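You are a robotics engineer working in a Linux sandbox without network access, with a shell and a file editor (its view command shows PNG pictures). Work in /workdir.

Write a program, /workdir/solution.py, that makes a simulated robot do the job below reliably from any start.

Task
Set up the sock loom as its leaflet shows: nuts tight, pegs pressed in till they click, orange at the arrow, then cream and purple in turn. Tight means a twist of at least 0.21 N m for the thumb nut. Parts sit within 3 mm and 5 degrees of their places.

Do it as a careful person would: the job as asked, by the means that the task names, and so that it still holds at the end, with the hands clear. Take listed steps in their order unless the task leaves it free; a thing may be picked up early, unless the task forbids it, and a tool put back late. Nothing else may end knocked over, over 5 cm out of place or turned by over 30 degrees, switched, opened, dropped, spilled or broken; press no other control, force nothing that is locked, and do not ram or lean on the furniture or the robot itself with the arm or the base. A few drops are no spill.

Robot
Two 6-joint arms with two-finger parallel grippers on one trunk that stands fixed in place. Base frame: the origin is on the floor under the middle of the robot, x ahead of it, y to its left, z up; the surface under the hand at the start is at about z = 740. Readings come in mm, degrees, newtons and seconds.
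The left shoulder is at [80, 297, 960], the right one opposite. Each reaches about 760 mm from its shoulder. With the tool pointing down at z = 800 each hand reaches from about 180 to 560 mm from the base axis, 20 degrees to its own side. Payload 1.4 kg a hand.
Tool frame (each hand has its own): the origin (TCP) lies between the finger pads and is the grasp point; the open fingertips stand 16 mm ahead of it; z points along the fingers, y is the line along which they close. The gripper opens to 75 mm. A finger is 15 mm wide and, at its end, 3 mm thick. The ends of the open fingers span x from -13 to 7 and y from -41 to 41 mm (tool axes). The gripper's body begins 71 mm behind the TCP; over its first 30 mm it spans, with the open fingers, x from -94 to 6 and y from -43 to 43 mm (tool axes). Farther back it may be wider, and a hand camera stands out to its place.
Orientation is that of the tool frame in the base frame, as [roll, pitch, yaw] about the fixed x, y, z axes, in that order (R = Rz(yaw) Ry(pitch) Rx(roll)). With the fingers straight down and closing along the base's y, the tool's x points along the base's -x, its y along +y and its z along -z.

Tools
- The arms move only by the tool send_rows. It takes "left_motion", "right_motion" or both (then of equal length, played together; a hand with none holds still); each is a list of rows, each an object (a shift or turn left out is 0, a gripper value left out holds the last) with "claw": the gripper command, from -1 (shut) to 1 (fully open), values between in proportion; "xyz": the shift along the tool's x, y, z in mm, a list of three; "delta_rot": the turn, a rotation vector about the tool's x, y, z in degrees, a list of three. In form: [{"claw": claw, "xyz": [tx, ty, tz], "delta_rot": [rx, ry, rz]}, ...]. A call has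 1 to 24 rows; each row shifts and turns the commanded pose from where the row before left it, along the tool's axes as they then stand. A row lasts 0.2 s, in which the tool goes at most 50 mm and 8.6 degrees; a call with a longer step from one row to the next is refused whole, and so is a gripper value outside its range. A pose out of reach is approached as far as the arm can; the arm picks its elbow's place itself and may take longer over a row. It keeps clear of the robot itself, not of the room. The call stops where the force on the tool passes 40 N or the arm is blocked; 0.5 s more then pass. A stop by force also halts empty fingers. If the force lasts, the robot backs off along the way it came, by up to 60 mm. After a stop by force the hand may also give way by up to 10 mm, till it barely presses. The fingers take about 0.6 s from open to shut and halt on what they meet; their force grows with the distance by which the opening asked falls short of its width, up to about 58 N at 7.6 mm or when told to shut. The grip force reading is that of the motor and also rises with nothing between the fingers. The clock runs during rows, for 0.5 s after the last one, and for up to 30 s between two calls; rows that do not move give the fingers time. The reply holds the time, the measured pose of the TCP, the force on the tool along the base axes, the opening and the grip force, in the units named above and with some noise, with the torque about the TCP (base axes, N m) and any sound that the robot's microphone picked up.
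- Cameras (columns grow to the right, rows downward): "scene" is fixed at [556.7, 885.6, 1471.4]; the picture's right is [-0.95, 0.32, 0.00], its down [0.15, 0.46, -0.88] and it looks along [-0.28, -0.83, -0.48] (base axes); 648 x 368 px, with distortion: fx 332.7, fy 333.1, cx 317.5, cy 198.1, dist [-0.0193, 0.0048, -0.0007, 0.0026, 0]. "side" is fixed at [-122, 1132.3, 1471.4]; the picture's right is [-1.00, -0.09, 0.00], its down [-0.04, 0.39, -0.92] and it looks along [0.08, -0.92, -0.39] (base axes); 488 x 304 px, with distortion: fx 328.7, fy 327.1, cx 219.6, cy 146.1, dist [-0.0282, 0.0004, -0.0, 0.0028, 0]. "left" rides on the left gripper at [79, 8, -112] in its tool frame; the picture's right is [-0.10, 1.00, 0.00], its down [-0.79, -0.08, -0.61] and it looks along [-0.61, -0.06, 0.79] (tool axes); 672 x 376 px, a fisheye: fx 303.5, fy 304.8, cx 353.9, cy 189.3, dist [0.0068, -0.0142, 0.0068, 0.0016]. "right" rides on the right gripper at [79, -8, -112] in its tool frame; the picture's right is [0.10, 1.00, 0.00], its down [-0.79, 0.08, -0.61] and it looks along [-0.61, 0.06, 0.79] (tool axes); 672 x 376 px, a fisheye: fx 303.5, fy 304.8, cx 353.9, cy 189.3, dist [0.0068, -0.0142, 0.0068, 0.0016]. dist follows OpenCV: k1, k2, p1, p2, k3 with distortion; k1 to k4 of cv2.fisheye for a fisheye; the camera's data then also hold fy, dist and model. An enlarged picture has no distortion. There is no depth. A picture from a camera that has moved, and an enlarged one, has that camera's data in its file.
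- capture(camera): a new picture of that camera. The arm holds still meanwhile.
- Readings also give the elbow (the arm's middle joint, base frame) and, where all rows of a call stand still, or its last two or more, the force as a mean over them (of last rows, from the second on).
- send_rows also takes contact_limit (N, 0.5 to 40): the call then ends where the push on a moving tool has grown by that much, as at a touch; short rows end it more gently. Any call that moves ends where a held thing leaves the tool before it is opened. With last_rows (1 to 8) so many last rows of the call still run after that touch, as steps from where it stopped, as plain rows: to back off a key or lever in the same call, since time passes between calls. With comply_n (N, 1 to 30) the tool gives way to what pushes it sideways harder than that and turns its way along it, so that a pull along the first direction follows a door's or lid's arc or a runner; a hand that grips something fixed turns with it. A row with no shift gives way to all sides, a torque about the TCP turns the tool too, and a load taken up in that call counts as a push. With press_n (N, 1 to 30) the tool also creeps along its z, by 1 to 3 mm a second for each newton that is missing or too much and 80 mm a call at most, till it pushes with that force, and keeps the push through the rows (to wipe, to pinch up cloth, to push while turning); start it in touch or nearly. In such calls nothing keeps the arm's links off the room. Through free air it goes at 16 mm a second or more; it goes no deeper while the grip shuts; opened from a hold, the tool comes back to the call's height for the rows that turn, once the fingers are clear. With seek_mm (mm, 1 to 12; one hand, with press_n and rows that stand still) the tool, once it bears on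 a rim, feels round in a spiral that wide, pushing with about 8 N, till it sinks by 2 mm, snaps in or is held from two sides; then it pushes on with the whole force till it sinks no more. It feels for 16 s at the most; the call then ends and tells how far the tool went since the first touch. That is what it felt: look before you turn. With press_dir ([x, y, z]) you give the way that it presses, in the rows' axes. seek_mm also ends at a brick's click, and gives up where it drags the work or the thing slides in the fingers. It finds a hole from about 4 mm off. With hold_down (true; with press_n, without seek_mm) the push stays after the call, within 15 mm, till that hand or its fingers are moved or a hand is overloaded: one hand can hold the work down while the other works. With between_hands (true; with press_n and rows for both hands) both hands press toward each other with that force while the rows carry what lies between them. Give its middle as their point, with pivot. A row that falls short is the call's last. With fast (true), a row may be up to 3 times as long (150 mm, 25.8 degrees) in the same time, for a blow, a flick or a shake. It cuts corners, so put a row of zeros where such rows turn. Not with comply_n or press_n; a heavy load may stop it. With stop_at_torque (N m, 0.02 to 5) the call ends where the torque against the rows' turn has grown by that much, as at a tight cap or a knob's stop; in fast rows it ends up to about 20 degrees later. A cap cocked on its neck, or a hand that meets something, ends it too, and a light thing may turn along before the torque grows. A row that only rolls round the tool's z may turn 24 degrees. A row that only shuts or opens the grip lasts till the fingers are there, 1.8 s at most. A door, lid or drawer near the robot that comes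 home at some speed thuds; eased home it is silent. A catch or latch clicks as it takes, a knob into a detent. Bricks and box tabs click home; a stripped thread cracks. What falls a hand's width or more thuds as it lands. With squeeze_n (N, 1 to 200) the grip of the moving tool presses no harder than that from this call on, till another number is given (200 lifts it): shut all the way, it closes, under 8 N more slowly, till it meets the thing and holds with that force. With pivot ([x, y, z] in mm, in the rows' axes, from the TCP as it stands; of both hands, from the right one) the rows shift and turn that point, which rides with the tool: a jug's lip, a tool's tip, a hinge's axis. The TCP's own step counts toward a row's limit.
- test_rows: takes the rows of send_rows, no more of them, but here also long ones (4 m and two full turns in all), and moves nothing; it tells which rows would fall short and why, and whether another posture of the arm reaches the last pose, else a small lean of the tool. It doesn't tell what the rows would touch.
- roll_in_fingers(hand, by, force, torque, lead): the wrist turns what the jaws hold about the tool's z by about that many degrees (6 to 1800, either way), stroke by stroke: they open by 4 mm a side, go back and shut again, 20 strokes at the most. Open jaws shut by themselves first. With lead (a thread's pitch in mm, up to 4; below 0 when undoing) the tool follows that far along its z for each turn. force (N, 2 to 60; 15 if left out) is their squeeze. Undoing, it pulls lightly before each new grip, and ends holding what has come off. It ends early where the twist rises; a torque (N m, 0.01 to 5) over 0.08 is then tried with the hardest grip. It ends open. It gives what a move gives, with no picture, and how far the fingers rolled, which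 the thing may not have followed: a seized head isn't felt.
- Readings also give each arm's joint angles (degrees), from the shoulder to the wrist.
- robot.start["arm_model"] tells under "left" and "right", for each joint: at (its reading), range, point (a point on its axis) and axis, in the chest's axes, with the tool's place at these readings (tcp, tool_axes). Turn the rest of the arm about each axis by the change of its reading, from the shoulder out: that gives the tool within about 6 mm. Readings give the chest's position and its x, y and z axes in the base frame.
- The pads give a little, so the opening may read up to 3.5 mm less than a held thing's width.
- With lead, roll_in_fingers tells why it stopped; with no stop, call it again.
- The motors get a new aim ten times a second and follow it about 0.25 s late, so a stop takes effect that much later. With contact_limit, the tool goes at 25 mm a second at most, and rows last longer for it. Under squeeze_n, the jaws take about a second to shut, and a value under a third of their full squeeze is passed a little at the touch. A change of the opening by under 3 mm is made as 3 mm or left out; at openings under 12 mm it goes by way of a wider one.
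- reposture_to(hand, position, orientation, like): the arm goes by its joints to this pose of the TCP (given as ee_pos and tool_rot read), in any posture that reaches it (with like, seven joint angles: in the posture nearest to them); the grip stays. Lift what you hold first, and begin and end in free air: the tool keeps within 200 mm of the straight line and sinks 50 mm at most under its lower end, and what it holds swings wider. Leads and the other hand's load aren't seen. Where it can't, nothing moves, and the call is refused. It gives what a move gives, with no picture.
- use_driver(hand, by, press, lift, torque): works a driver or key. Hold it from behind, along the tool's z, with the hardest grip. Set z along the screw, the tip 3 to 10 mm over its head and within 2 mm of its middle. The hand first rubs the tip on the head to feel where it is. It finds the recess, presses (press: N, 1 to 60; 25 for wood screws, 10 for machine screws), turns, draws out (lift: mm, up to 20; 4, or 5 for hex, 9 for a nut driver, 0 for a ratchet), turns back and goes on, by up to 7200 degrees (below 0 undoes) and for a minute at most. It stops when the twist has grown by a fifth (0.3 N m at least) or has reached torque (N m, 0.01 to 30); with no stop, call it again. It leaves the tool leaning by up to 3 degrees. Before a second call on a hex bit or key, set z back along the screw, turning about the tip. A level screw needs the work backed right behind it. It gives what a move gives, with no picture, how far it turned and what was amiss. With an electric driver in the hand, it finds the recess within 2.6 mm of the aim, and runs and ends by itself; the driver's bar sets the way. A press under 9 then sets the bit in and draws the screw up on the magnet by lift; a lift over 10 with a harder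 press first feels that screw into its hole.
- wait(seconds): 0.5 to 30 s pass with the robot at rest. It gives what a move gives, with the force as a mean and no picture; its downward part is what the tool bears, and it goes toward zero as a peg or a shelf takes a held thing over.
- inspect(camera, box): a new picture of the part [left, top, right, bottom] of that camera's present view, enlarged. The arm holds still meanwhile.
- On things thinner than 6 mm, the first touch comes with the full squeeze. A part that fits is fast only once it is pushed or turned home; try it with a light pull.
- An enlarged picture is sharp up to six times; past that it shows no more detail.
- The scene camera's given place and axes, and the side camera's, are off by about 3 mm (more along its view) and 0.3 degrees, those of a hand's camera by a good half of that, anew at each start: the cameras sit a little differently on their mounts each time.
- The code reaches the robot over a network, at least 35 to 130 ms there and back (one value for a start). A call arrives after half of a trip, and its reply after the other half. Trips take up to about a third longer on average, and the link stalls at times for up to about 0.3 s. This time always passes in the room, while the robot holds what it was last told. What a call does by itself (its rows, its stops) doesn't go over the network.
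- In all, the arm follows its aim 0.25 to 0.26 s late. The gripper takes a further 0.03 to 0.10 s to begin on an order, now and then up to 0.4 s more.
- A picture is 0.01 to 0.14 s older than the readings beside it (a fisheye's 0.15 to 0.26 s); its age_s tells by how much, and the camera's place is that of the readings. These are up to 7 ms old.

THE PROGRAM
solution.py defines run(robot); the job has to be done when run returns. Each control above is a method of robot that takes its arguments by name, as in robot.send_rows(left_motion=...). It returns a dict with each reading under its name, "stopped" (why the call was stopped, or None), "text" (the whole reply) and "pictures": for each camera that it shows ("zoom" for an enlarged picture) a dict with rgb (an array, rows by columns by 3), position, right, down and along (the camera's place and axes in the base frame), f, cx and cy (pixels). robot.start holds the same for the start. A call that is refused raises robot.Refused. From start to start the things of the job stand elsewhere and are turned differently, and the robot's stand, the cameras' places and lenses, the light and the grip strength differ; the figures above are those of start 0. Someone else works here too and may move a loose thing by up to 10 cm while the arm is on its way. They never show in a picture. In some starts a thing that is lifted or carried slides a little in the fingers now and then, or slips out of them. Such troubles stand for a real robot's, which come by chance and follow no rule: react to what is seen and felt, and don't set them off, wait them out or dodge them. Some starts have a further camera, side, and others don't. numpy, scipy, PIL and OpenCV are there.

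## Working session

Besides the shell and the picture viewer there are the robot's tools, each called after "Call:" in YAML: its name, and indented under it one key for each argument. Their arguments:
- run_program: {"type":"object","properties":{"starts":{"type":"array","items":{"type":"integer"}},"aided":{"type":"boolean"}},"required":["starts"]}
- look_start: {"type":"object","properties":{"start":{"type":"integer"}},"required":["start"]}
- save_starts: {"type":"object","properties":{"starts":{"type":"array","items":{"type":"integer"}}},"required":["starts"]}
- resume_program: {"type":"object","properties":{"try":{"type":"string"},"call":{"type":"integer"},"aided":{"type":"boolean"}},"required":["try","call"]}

Start 0 reads:
time_s: 0.0
left_ee_pos: [303.7, 251.0, 1029.3]
left_tool_rot: [-179.1, 0.2, 179.6]
left_ft_force: [-0.4, 0.4, -0.6]
left_torque: [0.01, 0.0, -0.01]
left_width: 75.0
left_grasp_force: 0.1
left_joint angles: [9.2, 4.9, 0.0, 88.2, 86.6, 89.2, 8.9]
left_elbow: [102.0, 293.1, 1222.8]
right_ee_pos: [307.3, -376.6, 961.3]
right_tool_rot: [179.8, -1.3, 179.1]
right_ft_force: [-0.3, -0.2, 0.0]
right_torque: [0.02, 0.03, -0.04]
right_width: 75.0
right_grasp_force: 0.1
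right_joint angles: [-14.8, 7.7, 0.0, 100.9, 72.7, 90.1, -14.0]
right_elbow: [113.0, -314.1, 1221.9]
chest position: [0.0, -0.0, 960.0]
chest axes: [[1.0, 0.0, 0.0], [0.0, 1.0, 0.0], [0.0, 0.0, 1.0]]
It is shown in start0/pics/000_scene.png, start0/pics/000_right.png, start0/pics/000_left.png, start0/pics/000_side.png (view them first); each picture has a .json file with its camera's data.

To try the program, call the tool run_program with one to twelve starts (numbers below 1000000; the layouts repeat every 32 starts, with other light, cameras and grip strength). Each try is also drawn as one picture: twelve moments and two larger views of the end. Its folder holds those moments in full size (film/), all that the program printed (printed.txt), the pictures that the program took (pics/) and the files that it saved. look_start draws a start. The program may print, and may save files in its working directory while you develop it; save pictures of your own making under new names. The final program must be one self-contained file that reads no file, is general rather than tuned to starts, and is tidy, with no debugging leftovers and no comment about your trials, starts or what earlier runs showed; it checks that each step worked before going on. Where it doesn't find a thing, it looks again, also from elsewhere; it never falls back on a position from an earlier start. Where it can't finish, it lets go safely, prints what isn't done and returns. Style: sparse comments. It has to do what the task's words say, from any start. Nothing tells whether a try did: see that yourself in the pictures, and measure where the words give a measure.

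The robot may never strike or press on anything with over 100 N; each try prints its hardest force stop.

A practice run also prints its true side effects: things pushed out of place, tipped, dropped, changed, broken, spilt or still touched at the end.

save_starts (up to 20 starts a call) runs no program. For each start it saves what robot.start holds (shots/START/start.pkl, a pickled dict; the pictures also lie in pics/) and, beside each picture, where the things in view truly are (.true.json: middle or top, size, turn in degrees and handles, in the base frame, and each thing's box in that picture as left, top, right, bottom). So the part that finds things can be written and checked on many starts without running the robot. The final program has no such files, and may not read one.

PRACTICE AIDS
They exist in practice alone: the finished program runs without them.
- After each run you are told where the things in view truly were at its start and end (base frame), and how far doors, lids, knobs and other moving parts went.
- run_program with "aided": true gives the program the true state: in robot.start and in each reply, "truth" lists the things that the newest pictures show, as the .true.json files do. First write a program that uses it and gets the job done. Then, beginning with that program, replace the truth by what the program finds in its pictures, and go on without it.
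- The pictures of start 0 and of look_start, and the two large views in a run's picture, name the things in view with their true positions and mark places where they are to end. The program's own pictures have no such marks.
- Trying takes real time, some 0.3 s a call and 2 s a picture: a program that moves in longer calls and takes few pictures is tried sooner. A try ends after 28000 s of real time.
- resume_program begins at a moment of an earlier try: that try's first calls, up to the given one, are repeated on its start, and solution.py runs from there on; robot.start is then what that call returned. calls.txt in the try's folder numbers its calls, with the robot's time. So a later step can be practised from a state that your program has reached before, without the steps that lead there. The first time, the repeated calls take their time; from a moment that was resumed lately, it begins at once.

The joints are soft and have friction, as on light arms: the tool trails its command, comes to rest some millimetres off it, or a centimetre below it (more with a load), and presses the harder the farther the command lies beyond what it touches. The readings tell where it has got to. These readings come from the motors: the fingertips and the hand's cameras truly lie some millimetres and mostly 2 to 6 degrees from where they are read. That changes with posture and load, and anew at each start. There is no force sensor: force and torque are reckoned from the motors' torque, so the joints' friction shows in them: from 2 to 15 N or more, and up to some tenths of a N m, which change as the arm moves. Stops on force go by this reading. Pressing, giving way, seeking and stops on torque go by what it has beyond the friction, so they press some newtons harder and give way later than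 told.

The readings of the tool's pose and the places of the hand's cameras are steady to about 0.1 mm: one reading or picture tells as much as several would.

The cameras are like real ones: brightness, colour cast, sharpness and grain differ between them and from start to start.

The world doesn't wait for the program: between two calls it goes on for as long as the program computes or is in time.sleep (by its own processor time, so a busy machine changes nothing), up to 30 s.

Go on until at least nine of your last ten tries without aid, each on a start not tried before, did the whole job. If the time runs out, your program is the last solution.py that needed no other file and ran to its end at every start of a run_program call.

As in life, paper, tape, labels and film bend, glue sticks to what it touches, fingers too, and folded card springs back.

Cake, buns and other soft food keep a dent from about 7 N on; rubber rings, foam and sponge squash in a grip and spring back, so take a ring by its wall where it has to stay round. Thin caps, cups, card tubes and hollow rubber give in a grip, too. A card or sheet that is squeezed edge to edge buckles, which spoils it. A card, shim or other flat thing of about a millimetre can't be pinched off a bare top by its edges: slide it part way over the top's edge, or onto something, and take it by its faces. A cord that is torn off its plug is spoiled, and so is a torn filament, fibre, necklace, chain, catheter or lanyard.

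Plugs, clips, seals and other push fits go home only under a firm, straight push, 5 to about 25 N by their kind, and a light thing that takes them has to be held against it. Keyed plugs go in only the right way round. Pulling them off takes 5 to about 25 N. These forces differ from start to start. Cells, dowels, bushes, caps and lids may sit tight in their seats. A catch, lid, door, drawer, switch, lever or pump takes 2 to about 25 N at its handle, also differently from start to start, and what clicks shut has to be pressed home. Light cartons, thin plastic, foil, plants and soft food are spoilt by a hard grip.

```bash
cd /workdir; ls -laR . | head -50; for f in start0/pics/*.json; do echo $f; cat $f; echo; done; nproc; free -g; python3 -c "import cv2,numpy,scipy;print(cv2.__version__,numpy.__version__,scipy.__version__)"
```

```text
.:
total 16
drwxr-xr-x  4 agent agent 4096 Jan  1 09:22 .
drwxr-xr-x 22 root  root  4096 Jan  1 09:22 ..
drwxr-xr-x  2 agent agent 4096 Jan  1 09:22 pics
drwxr-xr-x  3 agent agent 4096 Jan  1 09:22 start0

./pics:
total 8
drwxr-xr-x 2 agent agent 4096 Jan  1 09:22 .
drwxr-xr-x 4 agent agent 4096 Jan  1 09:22 ..

./start0:
total 12
drwxr-xr-x 3 agent agent 4096 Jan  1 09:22 .
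drwxr-xr-x 4 agent agent 4096 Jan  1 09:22 ..
drwxr-xr-x 2 agent agent 4096 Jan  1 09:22 pics

./start0/pics:
total 1352
drwxr-xr-x 2 agent agent   4096 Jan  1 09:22 .
drwxr-xr-x 3 agent agent   4096 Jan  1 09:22 ..
-rw-r--r-- 1 agent agent    273 Jan  1  1970 000_left.json
-rw-r--r-- 1 agent agent 361433 Jan  1  1970 000_left.png
-rw-r--r-- 1 agent agent    273 Jan  1  1970 000_right.json
-rw-r--r-- 1 agent agent 371236 Jan  1  1970 000_right.png
-rw-r--r-- 1 agent agent    275 Jan  1  1970 000_scene.json
-rw-r--r-- 1 agent agent 360462 Jan  1  1970 000_scene.png
-rw-r--r-- 1 agent agent    275 Jan  1  1970 000_side.json
-rw-r--r-- 1 agent agent 256793 Jan  1  1970 000_side.png
start0/pics/000_left.json
{"position": [223.6, 261.4, 1141.9], "right": [0.1036, 0.9945, -0.0148], "down": [0.7841, -0.0725, 0.6165], "along": [0.612, -0.0755, -0.7872], "f": 303.5, "cx": 353.9, "cy": 189.3, "fy": 304.8, "dist": [0.0068, -0.0142, 0.0068, 0.0016], "model": "fisheye", "age_s": 0.171}
start0/pics/000_right.json
{"position": [231.1, -383.3, 1074.9], "right": [-0.0827, 0.9966, 0.0062], "down": [0.8005, 0.0628, 0.5961], "along": [0.5936, 0.0543, -0.8029], "f": 303.5, "cx": 353.9, "cy": 189.3, "fy": 304.8, "dist": [0.0068, -0.0142, 0.0068, 0.0016], "model": "fisheye", "age_s": 0.193}
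start0/pics/000_scene.json
{"position": [556.7, 885.6, 1471.4], "right": [-0.9473, 0.3203, 0.0], "down": [0.1541, 0.4557, -0.8767], "along": [-0.2808, -0.8305, -0.4811], "f": 332.7, "cx": 317.5, "cy": 198.1, "fy": 333.1, "dist": [-0.0193, 0.0048, -0.0007, 0.0026, 0], "model": "radial", "age_s": 0.033}
start0/pics/000_side.json
{"position": [-122.0, 1132.3, 1471.4], "right": [-0.9958, -0.0918, 0.0], "down": [-0.0362, 0.3924, -0.9191], "along": [0.0844, -0.9152, -0.3941], "f": 328.7, "cx": 219.6, "cy": 146.1, "fy": 327.1, "dist": [-0.0282, 0.0004, -0.0, 0.0028, 0], "model": "radial", "age_s": 0.051}
2
               total        used        free      shared  buff/cache   available
Mem:               3           0           3           0           0           3
Swap:              0           0           0
4.12.0 2.3.5 1.16.1
```

View /workdir/start0/pics/000_scene.png

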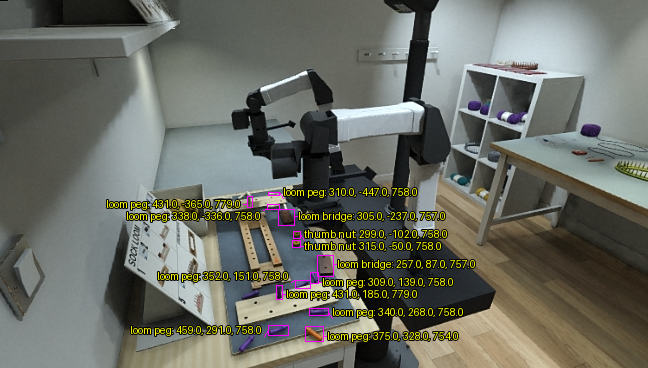

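View /workdir/start0/pics/000_right.png

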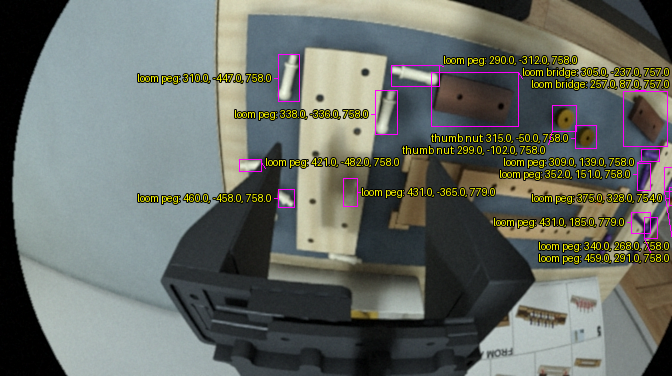

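View /workdir/start0/pics/000_left.png

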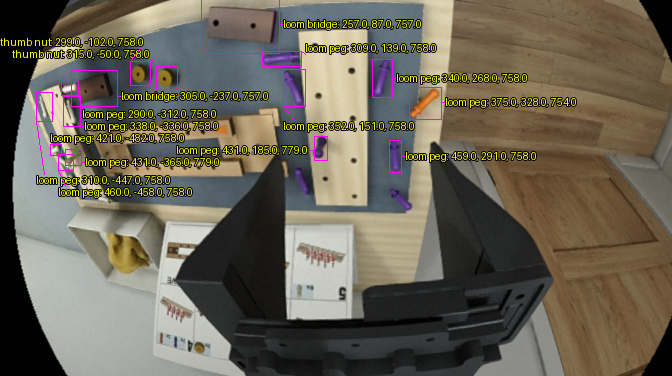

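View /workdir/start0/pics/000_side.png

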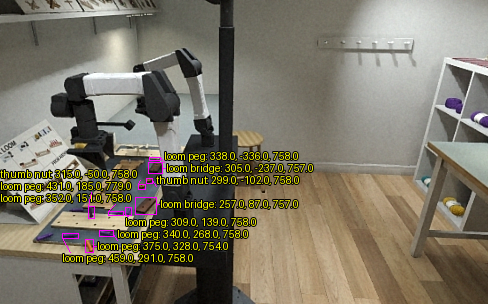

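Call:
save_starts:
  starts: [0,1,2,3,4,5,6,7,8,9,10,11,12,13,14,15]

```text
shots/0: start.pkl, pics/000_scene.true.json, pics/000_right.true.json, pics/000_left.true.json, pics/000_side.true.json
shots/1: start.pkl, pics/000_scene.true.json, pics/000_right.true.json, pics/000_left.true.json, pics/000_side.true.json
shots/2: start.pkl, pics/000_scene.true.json, pics/000_right.true.json, pics/000_left.true.json, pics/000_side.true.json
shots/3: start.pkl, pics/000_scene.true.json, pics/000_right.true.json, pics/000_left.true.json, pics/000_side.true.json
shots/4: start.pkl, pics/000_scene.true.json, pics/000_right.true.json, pics/000_left.true.json, pics/000_side.true.json
shots/5: start.pkl, pics/000_scene.true.json, pics/000_right.true.json, pics/000_left.true.json, pics/000_side.true.json
shots/6: start.pkl, pics/000_scene.true.json, pics/000_right.true.json, pics/000_left.true.json, pics/000_side.true.json
shots/7: start.pkl, pics/000_scene.true.json, pics/000_right.true.json, pics/000_left.true.json, pics/000_side.true.json
shots/8: start.pkl, pics/000_scene.true.json, pics/000_right.true.json, pics/000_left.true.json, pics/000_side.true.json
shots/9: start.pkl, pics/000_scene.true.json, pics/000_right.true.json, pics/000_left.true.json, pics/000_side.true.json
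shots/10: start.pkl, pics/000_scene.true.json, pics/000_right.true.json, pics/000_left.true.json, pics/000_side.true.json
shots/11: start.pkl, pics/000_scene.true.json, pics/000_right.true.json, pics/000_left.true.json, pics/000_side.true.json
shots/12: start.pkl, pics/000_scene.true.json, pics/000_right.true.json, pics/000_left.true.json, pics/000_side.true.json
shots/13: start.pkl, pics/000_scene.true.json, pics/000_right.true.json, pics/000_left.true.json, pics/000_side.true.json
shots/14: start.pkl, pics/000_scene.true.json, pics/000_right.true.json, pics/000_left.true.json, pics/000_side.true.json
shots/15: start.pkl, pics/000_scene.true.json, pics/000_right.true.json, pics/000_left.true.json, pics/000_side.true.json
```

```bash
cd /workdir; ls shots/0 shots/0/pics; cat shots/0/pics/000_left.true.json; echo; cat shots/0/pics/000_scene.true.json; python3 -c "
import pickle
d=pickle.load(open('shots/0/start.pkl','rb'))
for k,v in d.items():
    if k=='pictures':
        for c,p in v.items(): print(c,{a:(b.shape if a=='rgb' else b) for a,b in p.items()})
    else: print(k,repr(v))
"
```

```text
shots/0:
pics
start.pkl

shots/0/pics:
000_left.json
000_left.png
000_left.true.json
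000_right.json
000_right.png
000_right.true.json
000_scene.json
000_scene.png
000_scene.true.json
000_side.json
000_side.png
000_side.true.json
{"time_s": 0.0, "things": [{"name": "loom bridge", "centre": [257.0, 87.0, 757.0], "size": [92.0, 43.0, 12.0], "yaw": 77.0, "tilt": 0, "foot_top_z": [751.0, 763.0], "box": [201, -3, 279, 53]}, {"name": "loom bridge", "centre": [305.0, -237.0, 757.0], "size": [92.0, 43.0, 12.0], "yaw": -90.0, "tilt": 0, "foot_top_z": [751.0, 763.0], "box": [71, 70, 117, 106]}, {"name": "thumb nut", "centre": [315.0, -50.0, 758.0], "size": [28.0, 28.0, 15.0], "yaw": -90.0, "tilt": 0, "foot_top_z": [751.0, 766.0], "box": [156, 66, 177, 89]}, {"name": "thumb nut", "centre": [299.0, -102.0, 758.0], "size": [28.0, 28.0, 15.0], "yaw": 110.0, "tilt": 0, "foot_top_z": [751.0, 766.0], "box": [130, 61, 150, 85]}, {"name": "loom peg", "centre": [375.0, 328.0, 754.0], "size": [15.0, 15.0, 52.0], "yaw": 88.0, "tilt": 109, "foot_top_z": [736.0, 771.0], "box": [409, 87, 441, 119]}, {"name": "loom peg", "centre": [421.0, -482.0, 758.0], "size": [15.0, 15.0, 52.0], "yaw": 11.0, "tilt": 90, "foot_top_z": [749.0, 767.0], "box": [50, 144, 61, 155]}, {"name": "loom peg", "centre": [309.0, 139.0, 758.0], "size": [15.0, 15.0, 52.0], "yaw": -177.0, "tilt": 90, "foot_top_z": [749.0, 767.0], "box": [262, 51, 301, 66]}, {"name": "loom peg", "centre": [290.0, -312.0, 758.0], "size": [15.0, 15.0, 52.0], "yaw": 176.0, "tilt": 90, "foot_top_z": [749.0, 767.0], "box": [61, 81, 78, 95]}, {"name": "loom peg", "centre": [340.0, 268.0, 758.0], "size": [15.0, 15.0, 52.0], "yaw": 76.0, "tilt": 90, "foot_top_z": [749.0, 767.0], "box": [372, 59, 392, 97]}, {"name": "loom peg", "centre": [310.0, -447.0, 758.0], "size": [15.0, 15.0, 52.0], "yaw": -99.0, "tilt": 90, "foot_top_z": [749.0, 767.0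], "box": [36, 92, 52, 121]}, {"name": "loom peg", "centre": [352.0, 151.0, 758.0], "size": [15.0, 15.0, 52.0], "yaw": 109.0, "tilt": 90, "foot_top_z": [749.0, 767.0], "box": [283, 69, 305, 106]}, {"name": "loom peg", "centre": [338.0, -336.0, 758.0], "size": [15.0, 15.0, 52.0], "yaw": -95.0, "tilt": 90, "foot_top_z": [749.0, 767.0], "box": [63, 96, 80, 126]}, {"name": "loom peg", "centre": [431.0, 185.0, 779.0], "size": [15.0, 15.0, 52.0], "yaw": -90.0, "tilt": 0, "foot_top_z": [753.0, 805.0], "box": [314, 136, 327, 160]}, {"name": "loom peg", "centre": [431.0, -365.0, 779.0], "size": [15.0, 15.0, 52.0], "yaw": -90.0, "tilt": 0, "foot_top_z": [753.0, 805.0], "box": [65, 149, 81, 165]}, {"name": "loom peg", "centre": [459.0, 291.0, 758.0], "size": [15.0, 15.0, 52.0], "yaw": 96.0, "tilt": 90, "foot_top_z": [749.0, 767.0], "box": [389, 140, 401, 172]}, {"name": "loom peg", "centre": [460.0, -458.0, 758.0], "size": [15.0, 15.0, 52.0], "yaw": 142.0, "tilt": 90, "foot_top_z": [749.0, 767.0], "box": [58, 154, 73, 170]}]}
{"time_s": 0.0, "things": [{"name": "loom bridge", "centre": [257.0, 87.0, 757.0], "size": [92.0, 43.0, 12.0], "yaw": 77.0, "tilt": 0, "foot_top_z": [751.0, 763.0], "box": [317, 255, 333, 276]}, {"name": "loom bridge", "centre": [305.0, -237.0, 757.0], "size": [92.0, 43.0, 12.0], "yaw": -90.0, "tilt": 0, "foot_top_z": [751.0, 763.0], "box": [278, 209, 294, 225]}, {"name": "thumb nut", "centre": [315.0, -50.0, 758.0], "size": [28.0, 28.0, 15.0], "yaw": -90.0, "tilt": 0, "foot_top_z": [751.0, 766.0], "box": [292, 240, 300, 247]}, {"name": "thumb nut", "centre": [299.0, -102.0, 758.0], "size": [28.0, 28.0, 15.0], "yaw": 110.0, "tilt": 0, "foot_top_z": [751.0, 766.0], "box": [293, 231, 300, 238]}, {"name": "loom peg", "centre": [375.0, 328.0, 754.0], "size": [15.0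, 15.0, 52.0], "yaw": 88.0, "tilt": 109, "foot_top_z": [736.0, 771.0], "box": [305, 326, 323, 341]}, {"name": "loom peg", "centre": [421.0, -482.0, 758.0], "size": [15.0, 15.0, 52.0], "yaw": 11.0, "tilt": 90, "foot_top_z": [749.0, 767.0]}, {"name": "loom peg", "centre": [309.0, 139.0, 758.0], "size": [15.0, 15.0, 52.0], "yaw": -177.0, "tilt": 90, "foot_top_z": [749.0, 767.0], "box": [310, 272, 318, 283]}, {"name": "loom peg", "centre": [290.0, -312.0, 758.0], "size": [15.0, 15.0, 52.0], "yaw": 176.0, "tilt": 90, "foot_top_z": [749.0, 767.0]}, {"name": "loom peg", "centre": [340.0, 268.0, 758.0], "size": [15.0, 15.0, 52.0], "yaw": 76.0, "tilt": 90, "foot_top_z": [749.0, 767.0], "box": [309, 308, 328, 315]}, {"name": "loom peg", "centre": [310.0, -447.0, 758.0], "size": [15.0, 15.0, 52.0], "yaw": -99.0, "tilt": 90, "foot_top_z": [749.0, 767.0], "box": [268, 192, 279, 195]}, {"name": "loom peg", "centre": [352.0, 151.0, 758.0], "size": [15.0, 15.0, 52.0], "yaw": 109.0, "tilt": 90, "foot_top_z": [749.0, 767.0], "box": [295, 280, 310, 288]}, {"name": "loom peg", "centre": [338.0, -336.0, 758.0], "size": [15.0, 15.0, 52.0], "yaw": -95.0, "tilt": 90, "foot_top_z": [749.0, 767.0], "box": [267, 204, 279, 209]}, {"name": "loom peg", "centre": [431.0, 185.0, 779.0], "size": [15.0, 15.0, 52.0], "yaw": -90.0, "tilt": 0, "foot_top_z": [753.0, 805.0], "box": [276, 285, 282, 299]}, {"name": "loom peg", "centre": [431.0, -365.0, 779.0], "size": [15.0, 15.0, 52.0], "yaw": -90.0, "tilt": 0, "foot_top_z": [753.0, 805.0], "box": [247, 196, 252, 207]}, {"name": "loom peg", "centre": [459.0, 291.0, 758.0], "size": [15.0, 15.0, 52.0], "yaw": 96.0, "tilt": 90, "foot_top_z": [749.0, 767.0], "box": [268, 325, 288, 335]}, {"name": "loom peg", "centre": [460.0, -458.0, 758.0], "size": [15.0, 15.0, 52.0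], "yaw": 142.0, "tilt": 90, "foot_top_z": [749.0, 767.0]}]}stopped None
text 'time_s: 0.0\nleft_ee_pos: [303.7, 251.0, 1029.3]\nleft_tool_rot: [-179.1, 0.2, 179.6]\nleft_ft_force: [-0.4, 0.4, -0.6]\nleft_torque: [0.01, 0.0, -0.01]\nleft_width: 75.0\nleft_grasp_force: 0.1\nleft_joint angles: [9.2, 4.9, 0.0, 88.2, 86.6, 89.2, 8.9]\nleft_elbow: [102.0, 293.1, 1222.8]\nright_ee_pos: [307.3, -376.6, 961.3]\nright_tool_rot: [179.8, -1.3, 179.1]\nright_ft_force: [-0.3, -0.2, 0.0]\nright_torque: [0.02, 0.03, -0.04]\nright_width: 75.0\nright_grasp_force: 0.1\nright_joint angles: [-14.8, 7.7, 0.0, 100.9, 72.7, 90.1, -14.0]\nright_elbow: [113.0, -314.1, 1221.9]\nchest position: [0.0, -0.0, 960.0]\nchest axes: [[1.0, 0.0, 0.0], [0.0, 1.0, 0.0], [0.0, 0.0, 1.0]]'
time_s 0.0
left_ee_pos [303.7, 251.0, 1029.3]
left_tool_rot [-179.1, 0.2, 179.6]
left_ft_force [-0.4, 0.4, -0.6]
left_torque [0.01, 0.0, -0.01]
left_width 75.0
left_grasp_force 0.1
left_joint angles [9.2, 4.9, 0.0, 88.2, 86.6, 89.2, 8.9]
left_elbow [102.0, 293.1, 1222.8]
right_ee_pos [307.3, -376.6, 961.3]
right_tool_rot [179.8, -1.3, 179.1]
right_ft_force [-0.3, -0.2, 0.0]
right_torque [0.02, 0.03, -0.04]
right_width 75.0
right_grasp_force 0.1
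right_joint angles [-14.8, 7.7, 0.0, 100.9, 72.7, 90.1, -14.0]
right_elbow [113.0, -314.1, 1221.9]
chest position [0.0, -0.0, 960.0]
chest axes [[1.0, 0.0, 0.0], [0.0, 1.0, 0.0], [0.0, 0.0, 1.0]]
scene {'position': array([ 556.7,  885.6, 1471.4]), 'right': array([-0.9473,  0.3203,  0.    ]), 'down': array([ 0.1541,  0.4557, -0.8767]), 'along': array([-0.2808, -0.8305, -0.4811]), 'f': 332.7, 'cx': 317.5, 'cy': 198.1, 'fy': 333.1, 'dist': array([-0.0193,  0.0048, -0.0007,  0.0026,  0.    ]), 'model': 'radial', 'age_s': 0.033, 'rgb': (368, 648, 3)}
right {'position': array([ 231.1, -383.3, 1074.9]), 'right': array([-0.0827,  0.9966,  0.0062]), 'down': array([0.8005, 0.0628, 0.5961]), 'along': array([ 0.5936,  0.0543, -0.8029]), 'f': 303.5, 'cx': 353.9, 'cy': 189.3, 'fy': 304.8, 'dist': array([ 0.0068, -0.0142,  0.0068,  0.0016]), 'model': 'fisheye', 'age_s': 0.193, 'rgb': (376, 672, 3)}
left {'position': array([ 223.6,  261.4, 1141.9]), 'right': array([ 0.1036,  0.9945, -0.0148]), 'down': array([ 0.7841, -0.0725,  0.6165]), 'along': array([ 0.612 , -0.0755, -0.7872]), 'f': 303.5, 'cx': 353.9, 'cy': 189.3, 'fy': 304.8, 'dist': array([ 0.0068, -0.0142,  0.0068,  0.0016]), 'model': 'fisheye', 'age_s': 0.171, 'rgb': (376, 672, 3)}
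side {'position': array([-122. , 1132.3, 1471.4]), 'right': array([-0.9958, -0.0918,  0.    ]), 'down': array([-0.0362,  0.3924, -0.9191]), 'along': array([ 0.0844, -0.9152, -0.3941]), 'f': 328.7, 'cx': 219.6, 'cy': 146.1, 'fy': 327.1, 'dist': array([-0.0282,  0.0004, -0.    ,  0.0028,  0.    ]), 'model': 'radial', 'age_s': 0.051, 'rgb': (304, 488, 3)}
arm_model {'left': {'at': [9.23, 4.94, 0.0, 88.18, 86.58, 89.15, 8.86], 'range': [[-148.0, 173.0], [-88.0, 118.0], [0.0, 0.0], [2.0, 175.0], [-88.0, 88.0], [2.0, 178.0], [-118.0, 118.0]], 'point': [[60.0, 300.0, -40.9], [79.7, 296.8, 0.0], [79.7, 296.8, 0.0], [102.2, 293.1, 263.0], [346.9, 253.3, 309.6], [386.2, 247.0, 235.8], [347.3, 252.8, 200.3]], 'axis': [[0.0, 0.0, -1.0], [0.1604, 0.987, 0.0], [0.0, 0.0, 0.0], [0.1604, 0.987, 0.0], [0.1604, 0.987, 0.0], [0.987, -0.1604, 0.0052], [-0.0027, 0.0154, 0.9999]], 'slides': [False, False, False, False, False, False, False], 'tcp': [303.7, 251.0, 69.2], 'tool_axes': [[-1.0, 0.0065, -0.0028], [0.0065, 0.9999, -0.0154], [0.0027, -0.0154, -0.9999]]}, 'right': {'at': [-14.85, 7.67, 0.0, 100.86, 72.75, 90.09, -13.98], 'range': [[-148.0, 173.0], [-88.0, 118.0], [0.0, 0.0], [2.0, 175.0], [-88.0, 88.0], [2.0, 178.0], [-118.0, 118.0]], 'point': [[60.0, -300.0, -40.9], [79.3, -305.1, 0.0], [79.3, -305.1, 0.0], [113.4, -314.1, 261.6], [356.4, -378.6, 240.7], [393.0, -388.3, 165.8], [354.0, -378.0, 131.4]], 'axis': [[0.0, 0.0, 1.0], [0.2563, 0.9666, 0.0], [0.0, 0.0, 0.0], [0.2563, 0.9666, 0.0], [0.2563, 0.9666, 0.0], [-0.9664, 0.2562, 0.0222], [-0.0219, 0.0041, -0.9998]], 'slides': [False, False, False, False, False, False, False], 'tcp': [307.2, -376.8, 1.4], 'tool_axes': [[-0.9996, 0.0151, 0.0219], [0.0152, 0.9999, 0.0038], [-0.0219, 0.0041, -0.9998]]}}
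```

```bash
cd /workdir; mkdir -p v; cat > mont.py <<'E'
import sys,cv2,numpy as np
def mont(files,out,cols=2,scale=1.0):
    ims=[cv2.imread(f) if isinstance(f,str) else f for f in files]
    ims=[cv2.resize(i,None,fx=scale,fy=scale,interpolation=cv2.INTER_CUBIC if scale>1 else cv2.INTER_AREA) for i in ims]
    h=max(i.shape[0] for i in ims); w=max(i.shape[1] for i in ims)
    rows=(len(ims)+cols-1)//cols
    M=np.zeros((rows*h,cols*w,3),np.uint8)
    for k,i in enumerate(ims):
        r,c=divmod(k,cols); M[r*h:r*h+i.shape[0],c*w:c*w+i.shape[1]]=i
    cv2.imwrite(out,M)
if __name__=='__main__':
    mont(sys.argv[4:],sys.argv[1],int(sys.argv[2]),float(sys.argv[3]))
E
python3 mont.py v/a.png 1 2 shots/0/pics/000_left.png shots/0/pics/000_right.png
python3 mont.py v/b.png 3 1 shots/{1,2,3,4}/pics/000_{scene,left,right}.png
```

```text
(no output)
```

View /workdir/v/a.png

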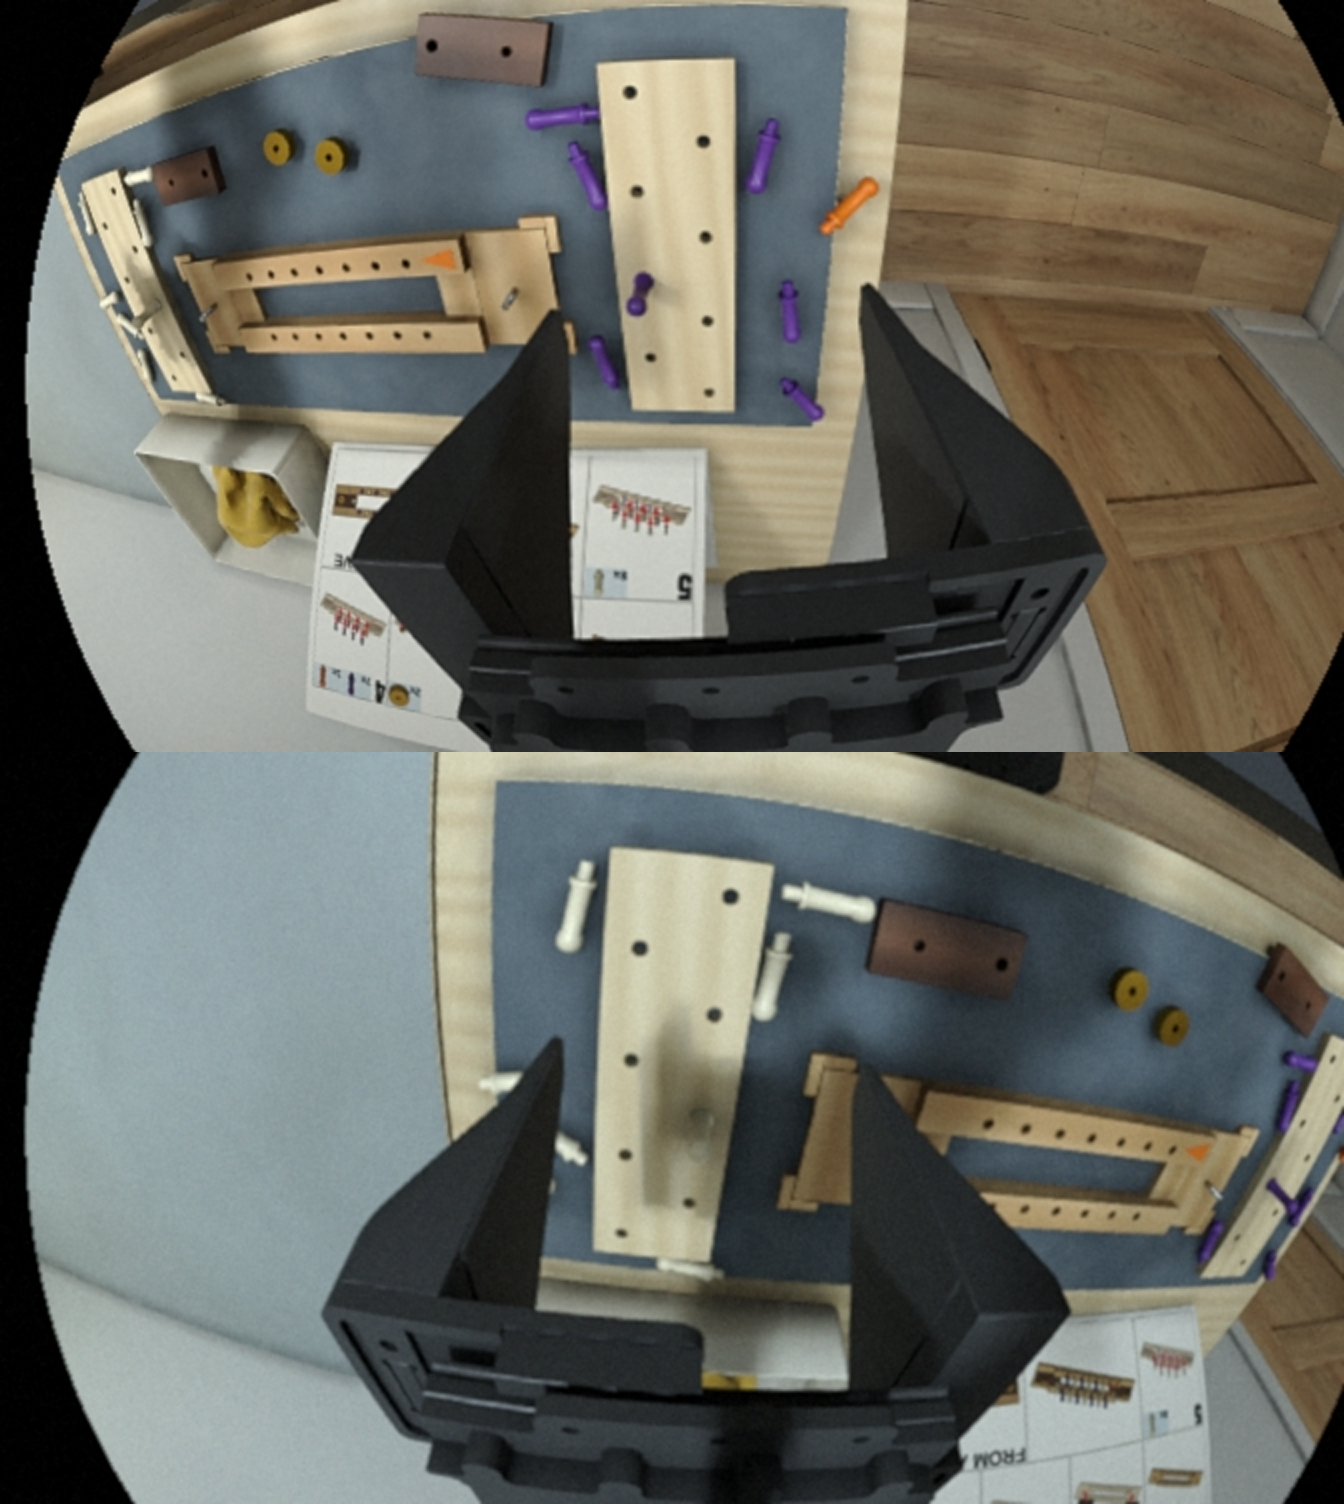

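View /workdir/v/b.png

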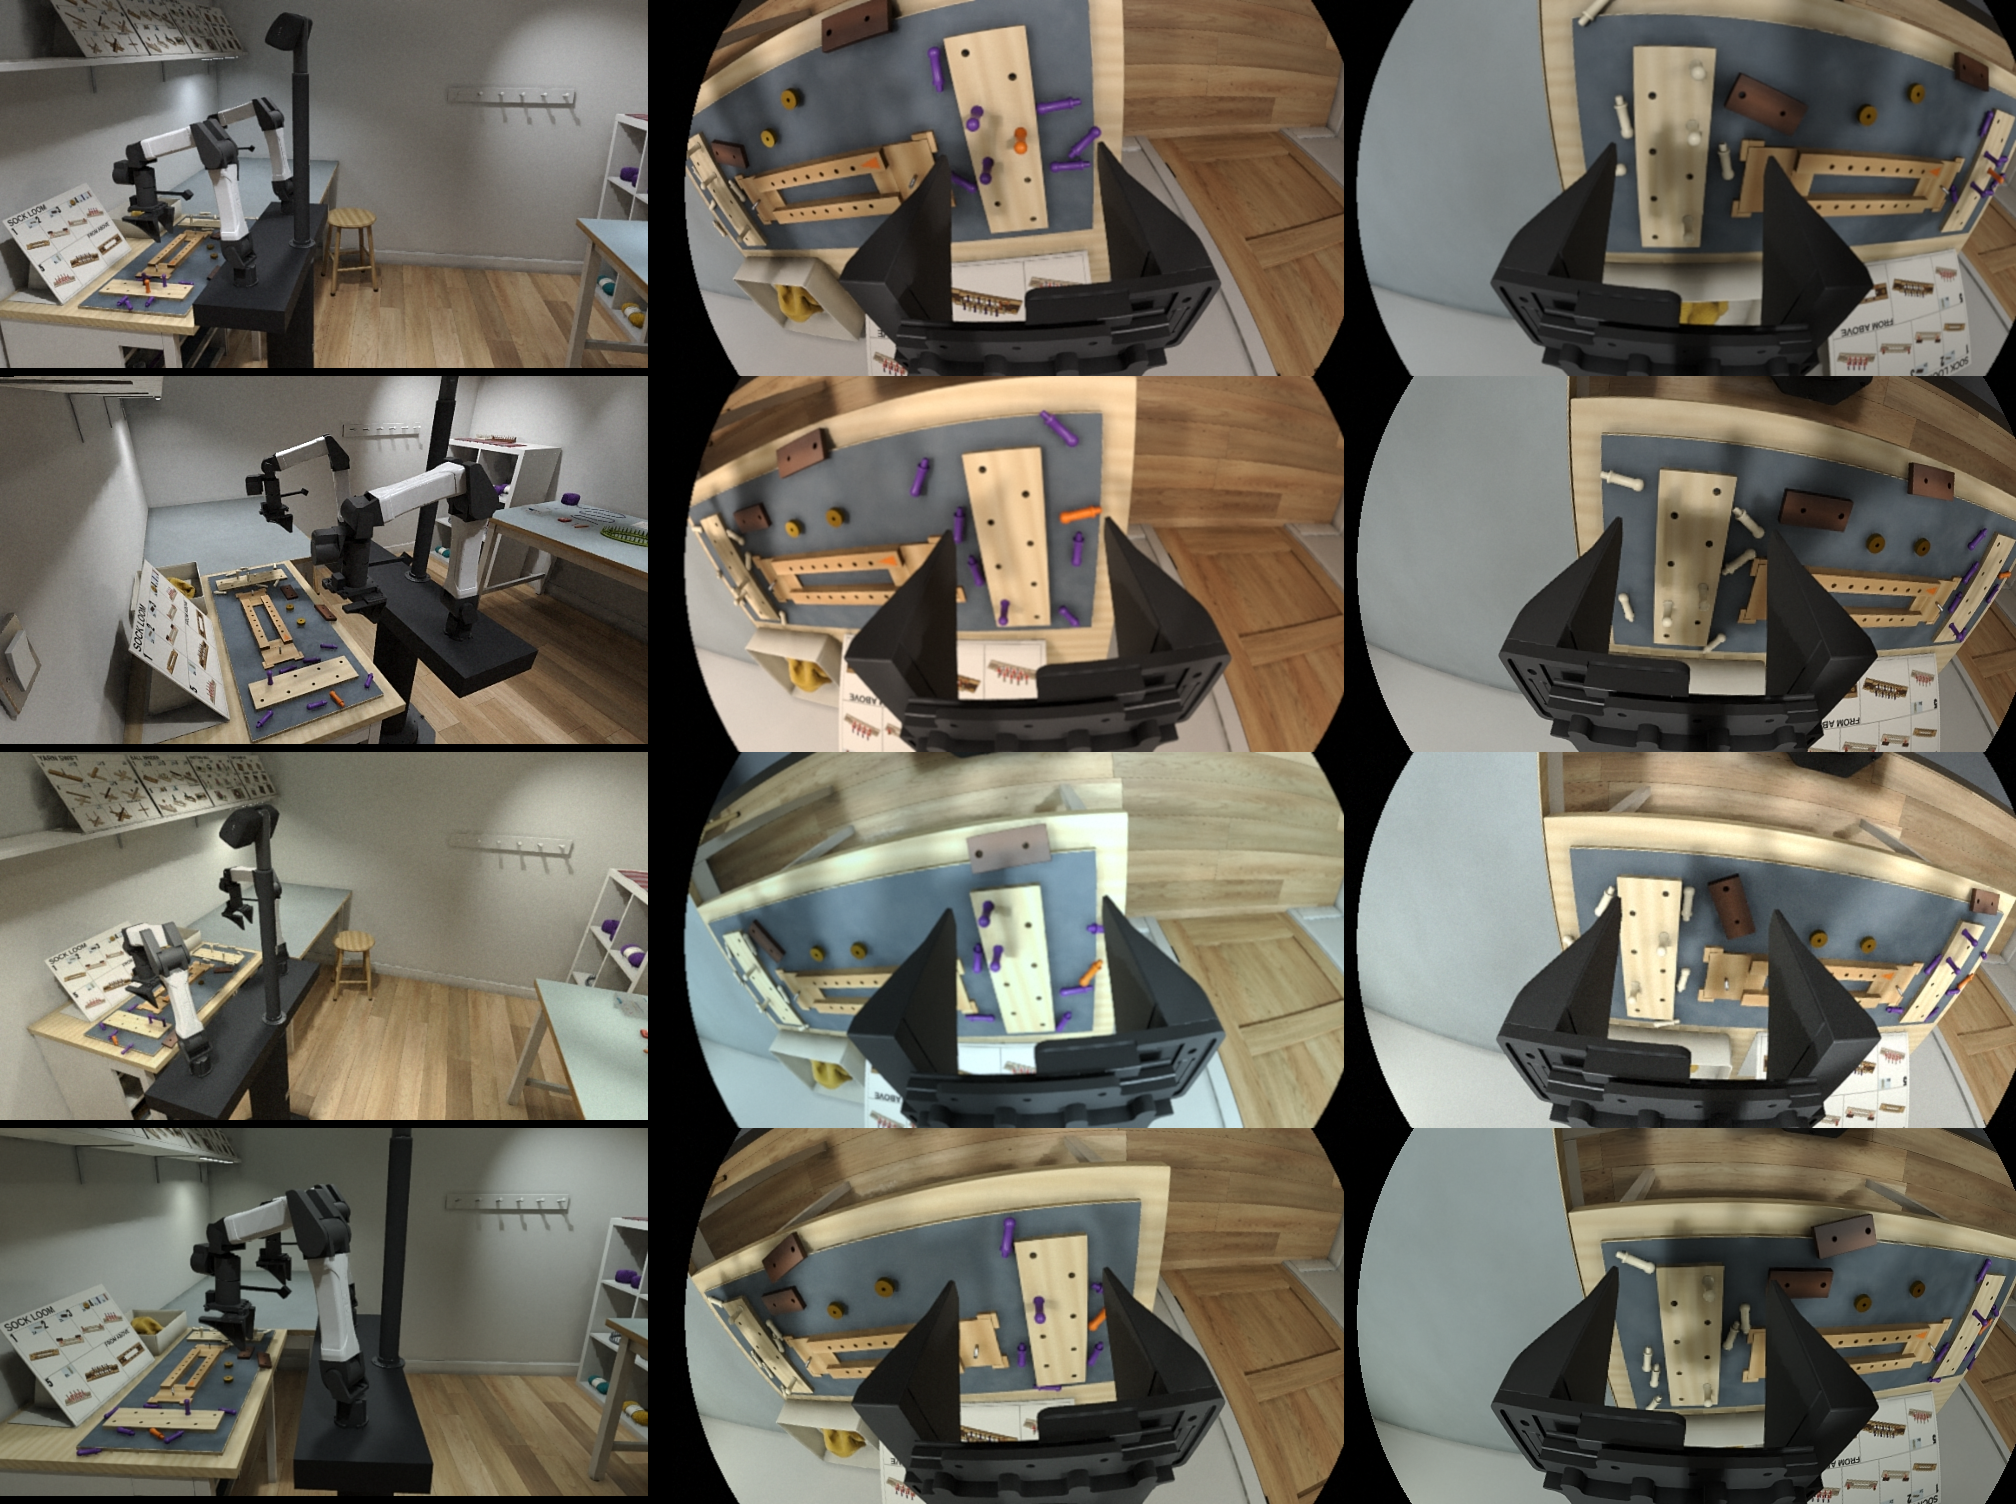

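```bash
cd /workdir; cat > solution.py <<'E'
import numpy as np, cv2
from scipy.spatial.transform import Rotation as Rot

def pose(r,h):
    return np.array(r[h+'_ee_pos']), Rot.from_euler('xyz',r[h+'_tool_rot'],degrees=True)
def rows_to(p0,R0,p1,R1,claw=None,step=40,ang=8):
    rv=(R0.inv()*R1).as_rotvec()
    n=int(max(1,np.ceil(np.linalg.norm(p1-p0)/step),np.ceil(np.degrees(np.linalg.norm(rv))/ang)))
    rows=[]
    for i in range(n):
        Ri=R0*Rot.from_rotvec(rv*i/n)
        row={'xyz':[float(v) for v in Ri.inv().apply((p1-p0)/n)],'delta_rot':[float(v) for v in np.degrees(rv/n)]}
        if claw is not None: row['claw']=claw
        rows.append(row)
    return rows
DOWN=Rot.from_matrix(np.diag([-1.,1,-1]))
def run(robot):
    r=robot.start
    def go(h,p,R):
        nonlocal r
        p0,R0=pose(r,h)
        r=robot.send_rows(**{h+'_motion':rows_to(p0,R0,np.array(p,float),R)})
        print('GO',h,p,'\n',r['text'],list(r['pictures']))
    go('left',[400,130,950],Rot.from_euler('y',-20,degrees=True)*DOWN)
    x=robot.capture(camera='left'); print(x['text'])
    r2=robot.send_rows(left_motion=[{'xyz':[0,0,0]}]); print(r2['text'])
    r2=robot.send_rows(left_motion=[{'xyz':[0,0,0]}]); print(r2['text'])
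    r=r2
    go('left',[450,130,950],Rot.from_euler('y',-45,degrees=True)*DOWN)
    x=robot.inspect(camera='left',box=[200,0,500,170]); print(x['text'],{k:(v.shape if k=='rgb' else v) for k,v in x['pictures']['zoom'].items()})
    go('left',[450,100,900],Rot.from_euler('y',-45,degrees=True)*DOWN)
    x=robot.inspect(camera='left',box=[200,0,500,170])
    go('left',[420,50,850],DOWN)
    x=robot.inspect(camera='left',box=[150,0,550,220])
    go('left',[420,200,900],DOWN)
    go('right',[420,-150,850],DOWN)
    x=robot.inspect(camera='right',box=[150,0,550,220])
    x=robot.inspect(camera='scene',box=[110,180,230,330])
E
```

```text
(no output)
```

Call:
run_program:
  starts: [0]
  aided: true

```text
start 0: the program ran to its end; ended at 13 s after 14 calls; force stops 0; side effects: none; picture: runs/002_start0/film.png
truly, at the start (base frame, mm): loom bridge middle [257.0, 87.0, 757.0], turned 77.0 degrees; loom bridge middle [305.0, -237.0, 757.0], turned -90.0 degrees; thumb nut middle [315.0, -50.0, 758.0], turned -90.0 degrees; thumb nut middle [299.0, -102.0, 758.0], turned 110.0 degrees; loom peg middle [375.0, 328.0, 754.0], turned 88.0 degrees; loom peg middle [421.0, -482.0, 758.0], turned 11.0 degrees; loom peg middle [309.0, 139.0, 758.0], turned -177.0 degrees; loom peg middle [290.0, -312.0, 758.0], turned 176.0 degrees; loom peg middle [340.0, 268.0, 758.0], turned 76.0 degrees; loom peg middle [310.0, -447.0, 758.0], turned -99.0 degrees; loom peg middle [352.0, 151.0, 758.0], turned 109.0 degrees; loom peg middle [338.0, -336.0, 758.0], turned -95.0 degrees; loom peg middle [431.0, 185.0, 779.0], turned -90.0 degrees; loom peg middle [431.0, -365.0, 779.0], turned -90.0 degrees; loom peg middle [459.0, 291.0, 758.0], turned 96.0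 degrees; loom peg middle [460.0, -458.0, 758.0], turned 142.0 degrees
truly, at the end (base frame, mm): loom bridge middle [257.0, 87.0, 757.0], turned 77.0 degrees; loom bridge middle [305.0, -237.0, 757.0], turned -90.0 degrees; thumb nut middle [315.0, -50.0, 758.0], turned -90.0 degrees; thumb nut middle [299.0, -102.0, 758.0], turned 110.0 degrees; loom peg middle [375.0, 328.0, 754.0], turned 88.0 degrees; loom peg middle [421.0, -482.0, 758.0], turned 11.0 degrees; loom peg middle [309.0, 139.0, 758.0], turned -177.0 degrees; loom peg middle [290.0, -312.0, 758.0], turned 176.0 degrees; loom peg middle [340.0, 268.0, 758.0], turned 76.0 degrees; loom peg middle [310.0, -447.0, 758.0], turned -99.0 degrees; loom peg middle [352.0, 151.0, 758.0], turned 109.0 degrees; loom peg middle [338.0, -336.0, 758.0], turned -95.0 degrees; loom peg middle [431.0, 185.0, 779.0], turned -90.0 degrees; loom peg middle [431.0, -365.0, 779.0], turned -90.0 degrees; loom peg middle [459.0, 291.0, 758.0], turned 96.0 degrees; loom peg middle [460.0, -458.0, 758.0], turned 142.0 degrees
1, -14.0]
right_elbow: [113.0, -314.1, 1221.9]
left joints allow a turn about the tool's z of: [140.0, -90.0]
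chest position: [0.0, -0.0, 960.0]
chest axes: [[1.0, 0.0, 0.0], [0.0, 1.0, 0.0], [0.0, 0.0, 1.0]] []
GO left [420, 50, 850] 
 time_s: 8.0
left_ee_pos: [434.3, 47.6, 845.9]
left_tool_rot: [-180.0, 4.6, -179.7]
left_ft_force: [-6.8, 3.5, -1.2]
left_torque: [0.02, -0.04, -0.05]
left_width: 75.0
left_grasp_force: 0.1
left_joint angles: [31.9, 50.2, 0.0, 62.6, 63.3, 92.4, 32.1]
left_elbow: [248.8, 181.9, 1129.0]
right_ee_pos: [307.2, -376.6, 961.3]
right_tool_rot: [179.8, -1.3, 179.1]
right_ft_force: [0.1, -0.5, -0.6]
right_torque: [0.0, 0.0, 0.0]
right_width: 75.0
right_grasp_force: 0.1
right_joint angles: [-14.8, 7.7, 0.0, 100.9, 72.8, 90.1, -14.0]
right_elbow: [113.0, -314.1, 1221.9]
left joints allow a turn about the tool's z of: [150.0, -80.0]
chest position: [0.0, -0.0, 960.0]
chest axes: [[1.0, 0.0, 0.0], [0.0, 1.0, 0.0], [0.0, 0.0, 1.0]] []
GO left [420, 200, 900] 
 time_s: 10.0
left_ee_pos: [418.1, 202.6, 891.7]
left_tool_rot: [178.9, -3.1, -178.2]
left_ft_force: [4.7, -2.0, 0.0]
left_torque: [0.06, -0.05, 0.04]
left_width: 75.0
left_grasp_force: 0.1
left_joint angles: [13.5, 36.9, 0.0, 76.4, 70.0, 90.2, 15.3]
left_elbow: [233.9, 258.0, 1171.0]
right_ee_pos: [307.2, -376.5, 961.3]
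right_tool_rot: [179.8, -1.3, 179.1]
right_ft_force: [-0.9, -0.1, -1.4]
right_torque: [-0.01, -0.02, 0.0]
right_width: 75.0
right_grasp_force: 0.0
right_joint angles: [-14.8, 7.7, 0.0, 100.9, 72.8, 90.1, -14.0]
right_elbow: [113.0, -314.1, 1221.9]
left joints allow a turn about the tool's z of: [140.0, -100.0]
chest position: [0.0, -0.0, 960.0]
chest axes: [[1.0, 0.0, 0.0], [0.0, 1.0, 0.0], [0.0, 0.0, 1.0]] []
GO right [420, -150, 850] 
 time_s: 12.3
left_ee_pos: [416.1, 203.1, 892.1]
left_tool_rot: [178.8, -3.6, -178.3]
left_ft_force: [5.2, -1.5, -0.8]
left_torque: [0.05, -0.04, 0.05]
left_width: 75.0
left_grasp_force: 0.0
left_joint angles: [13.5, 36.9, 0.0, 76.4, 70.4, 90.2, 15.2]
left_elbow: [233.9, 258.0, 1171.0]
right_ee_pos: [416.5, -151.7, 852.4]
right_tool_rot: [179.7, -0.3, -179.0]
right_ft_force: [-4.9, -1.7, -1.0]
right_torque: [0.05, 0.05, 0.07]
right_width: 75.0
right_grasp_force: 0.1
right_joint angles: [20.3, 39.1, 0.0, 81.4, 59.7, 89.6, 19.3]
right_elbow: [234.9, -235.0, 1165.1]
right joints allow a turn about the tool's z of: [100.0, -140.0]
chest position: [0.0, -0.0, 960.0]
chest axes: [[1.0, 0.0001, 0.0], [-0.0001, 1.0, 0.0], [0.0, 0.0, 1.0]] []
```

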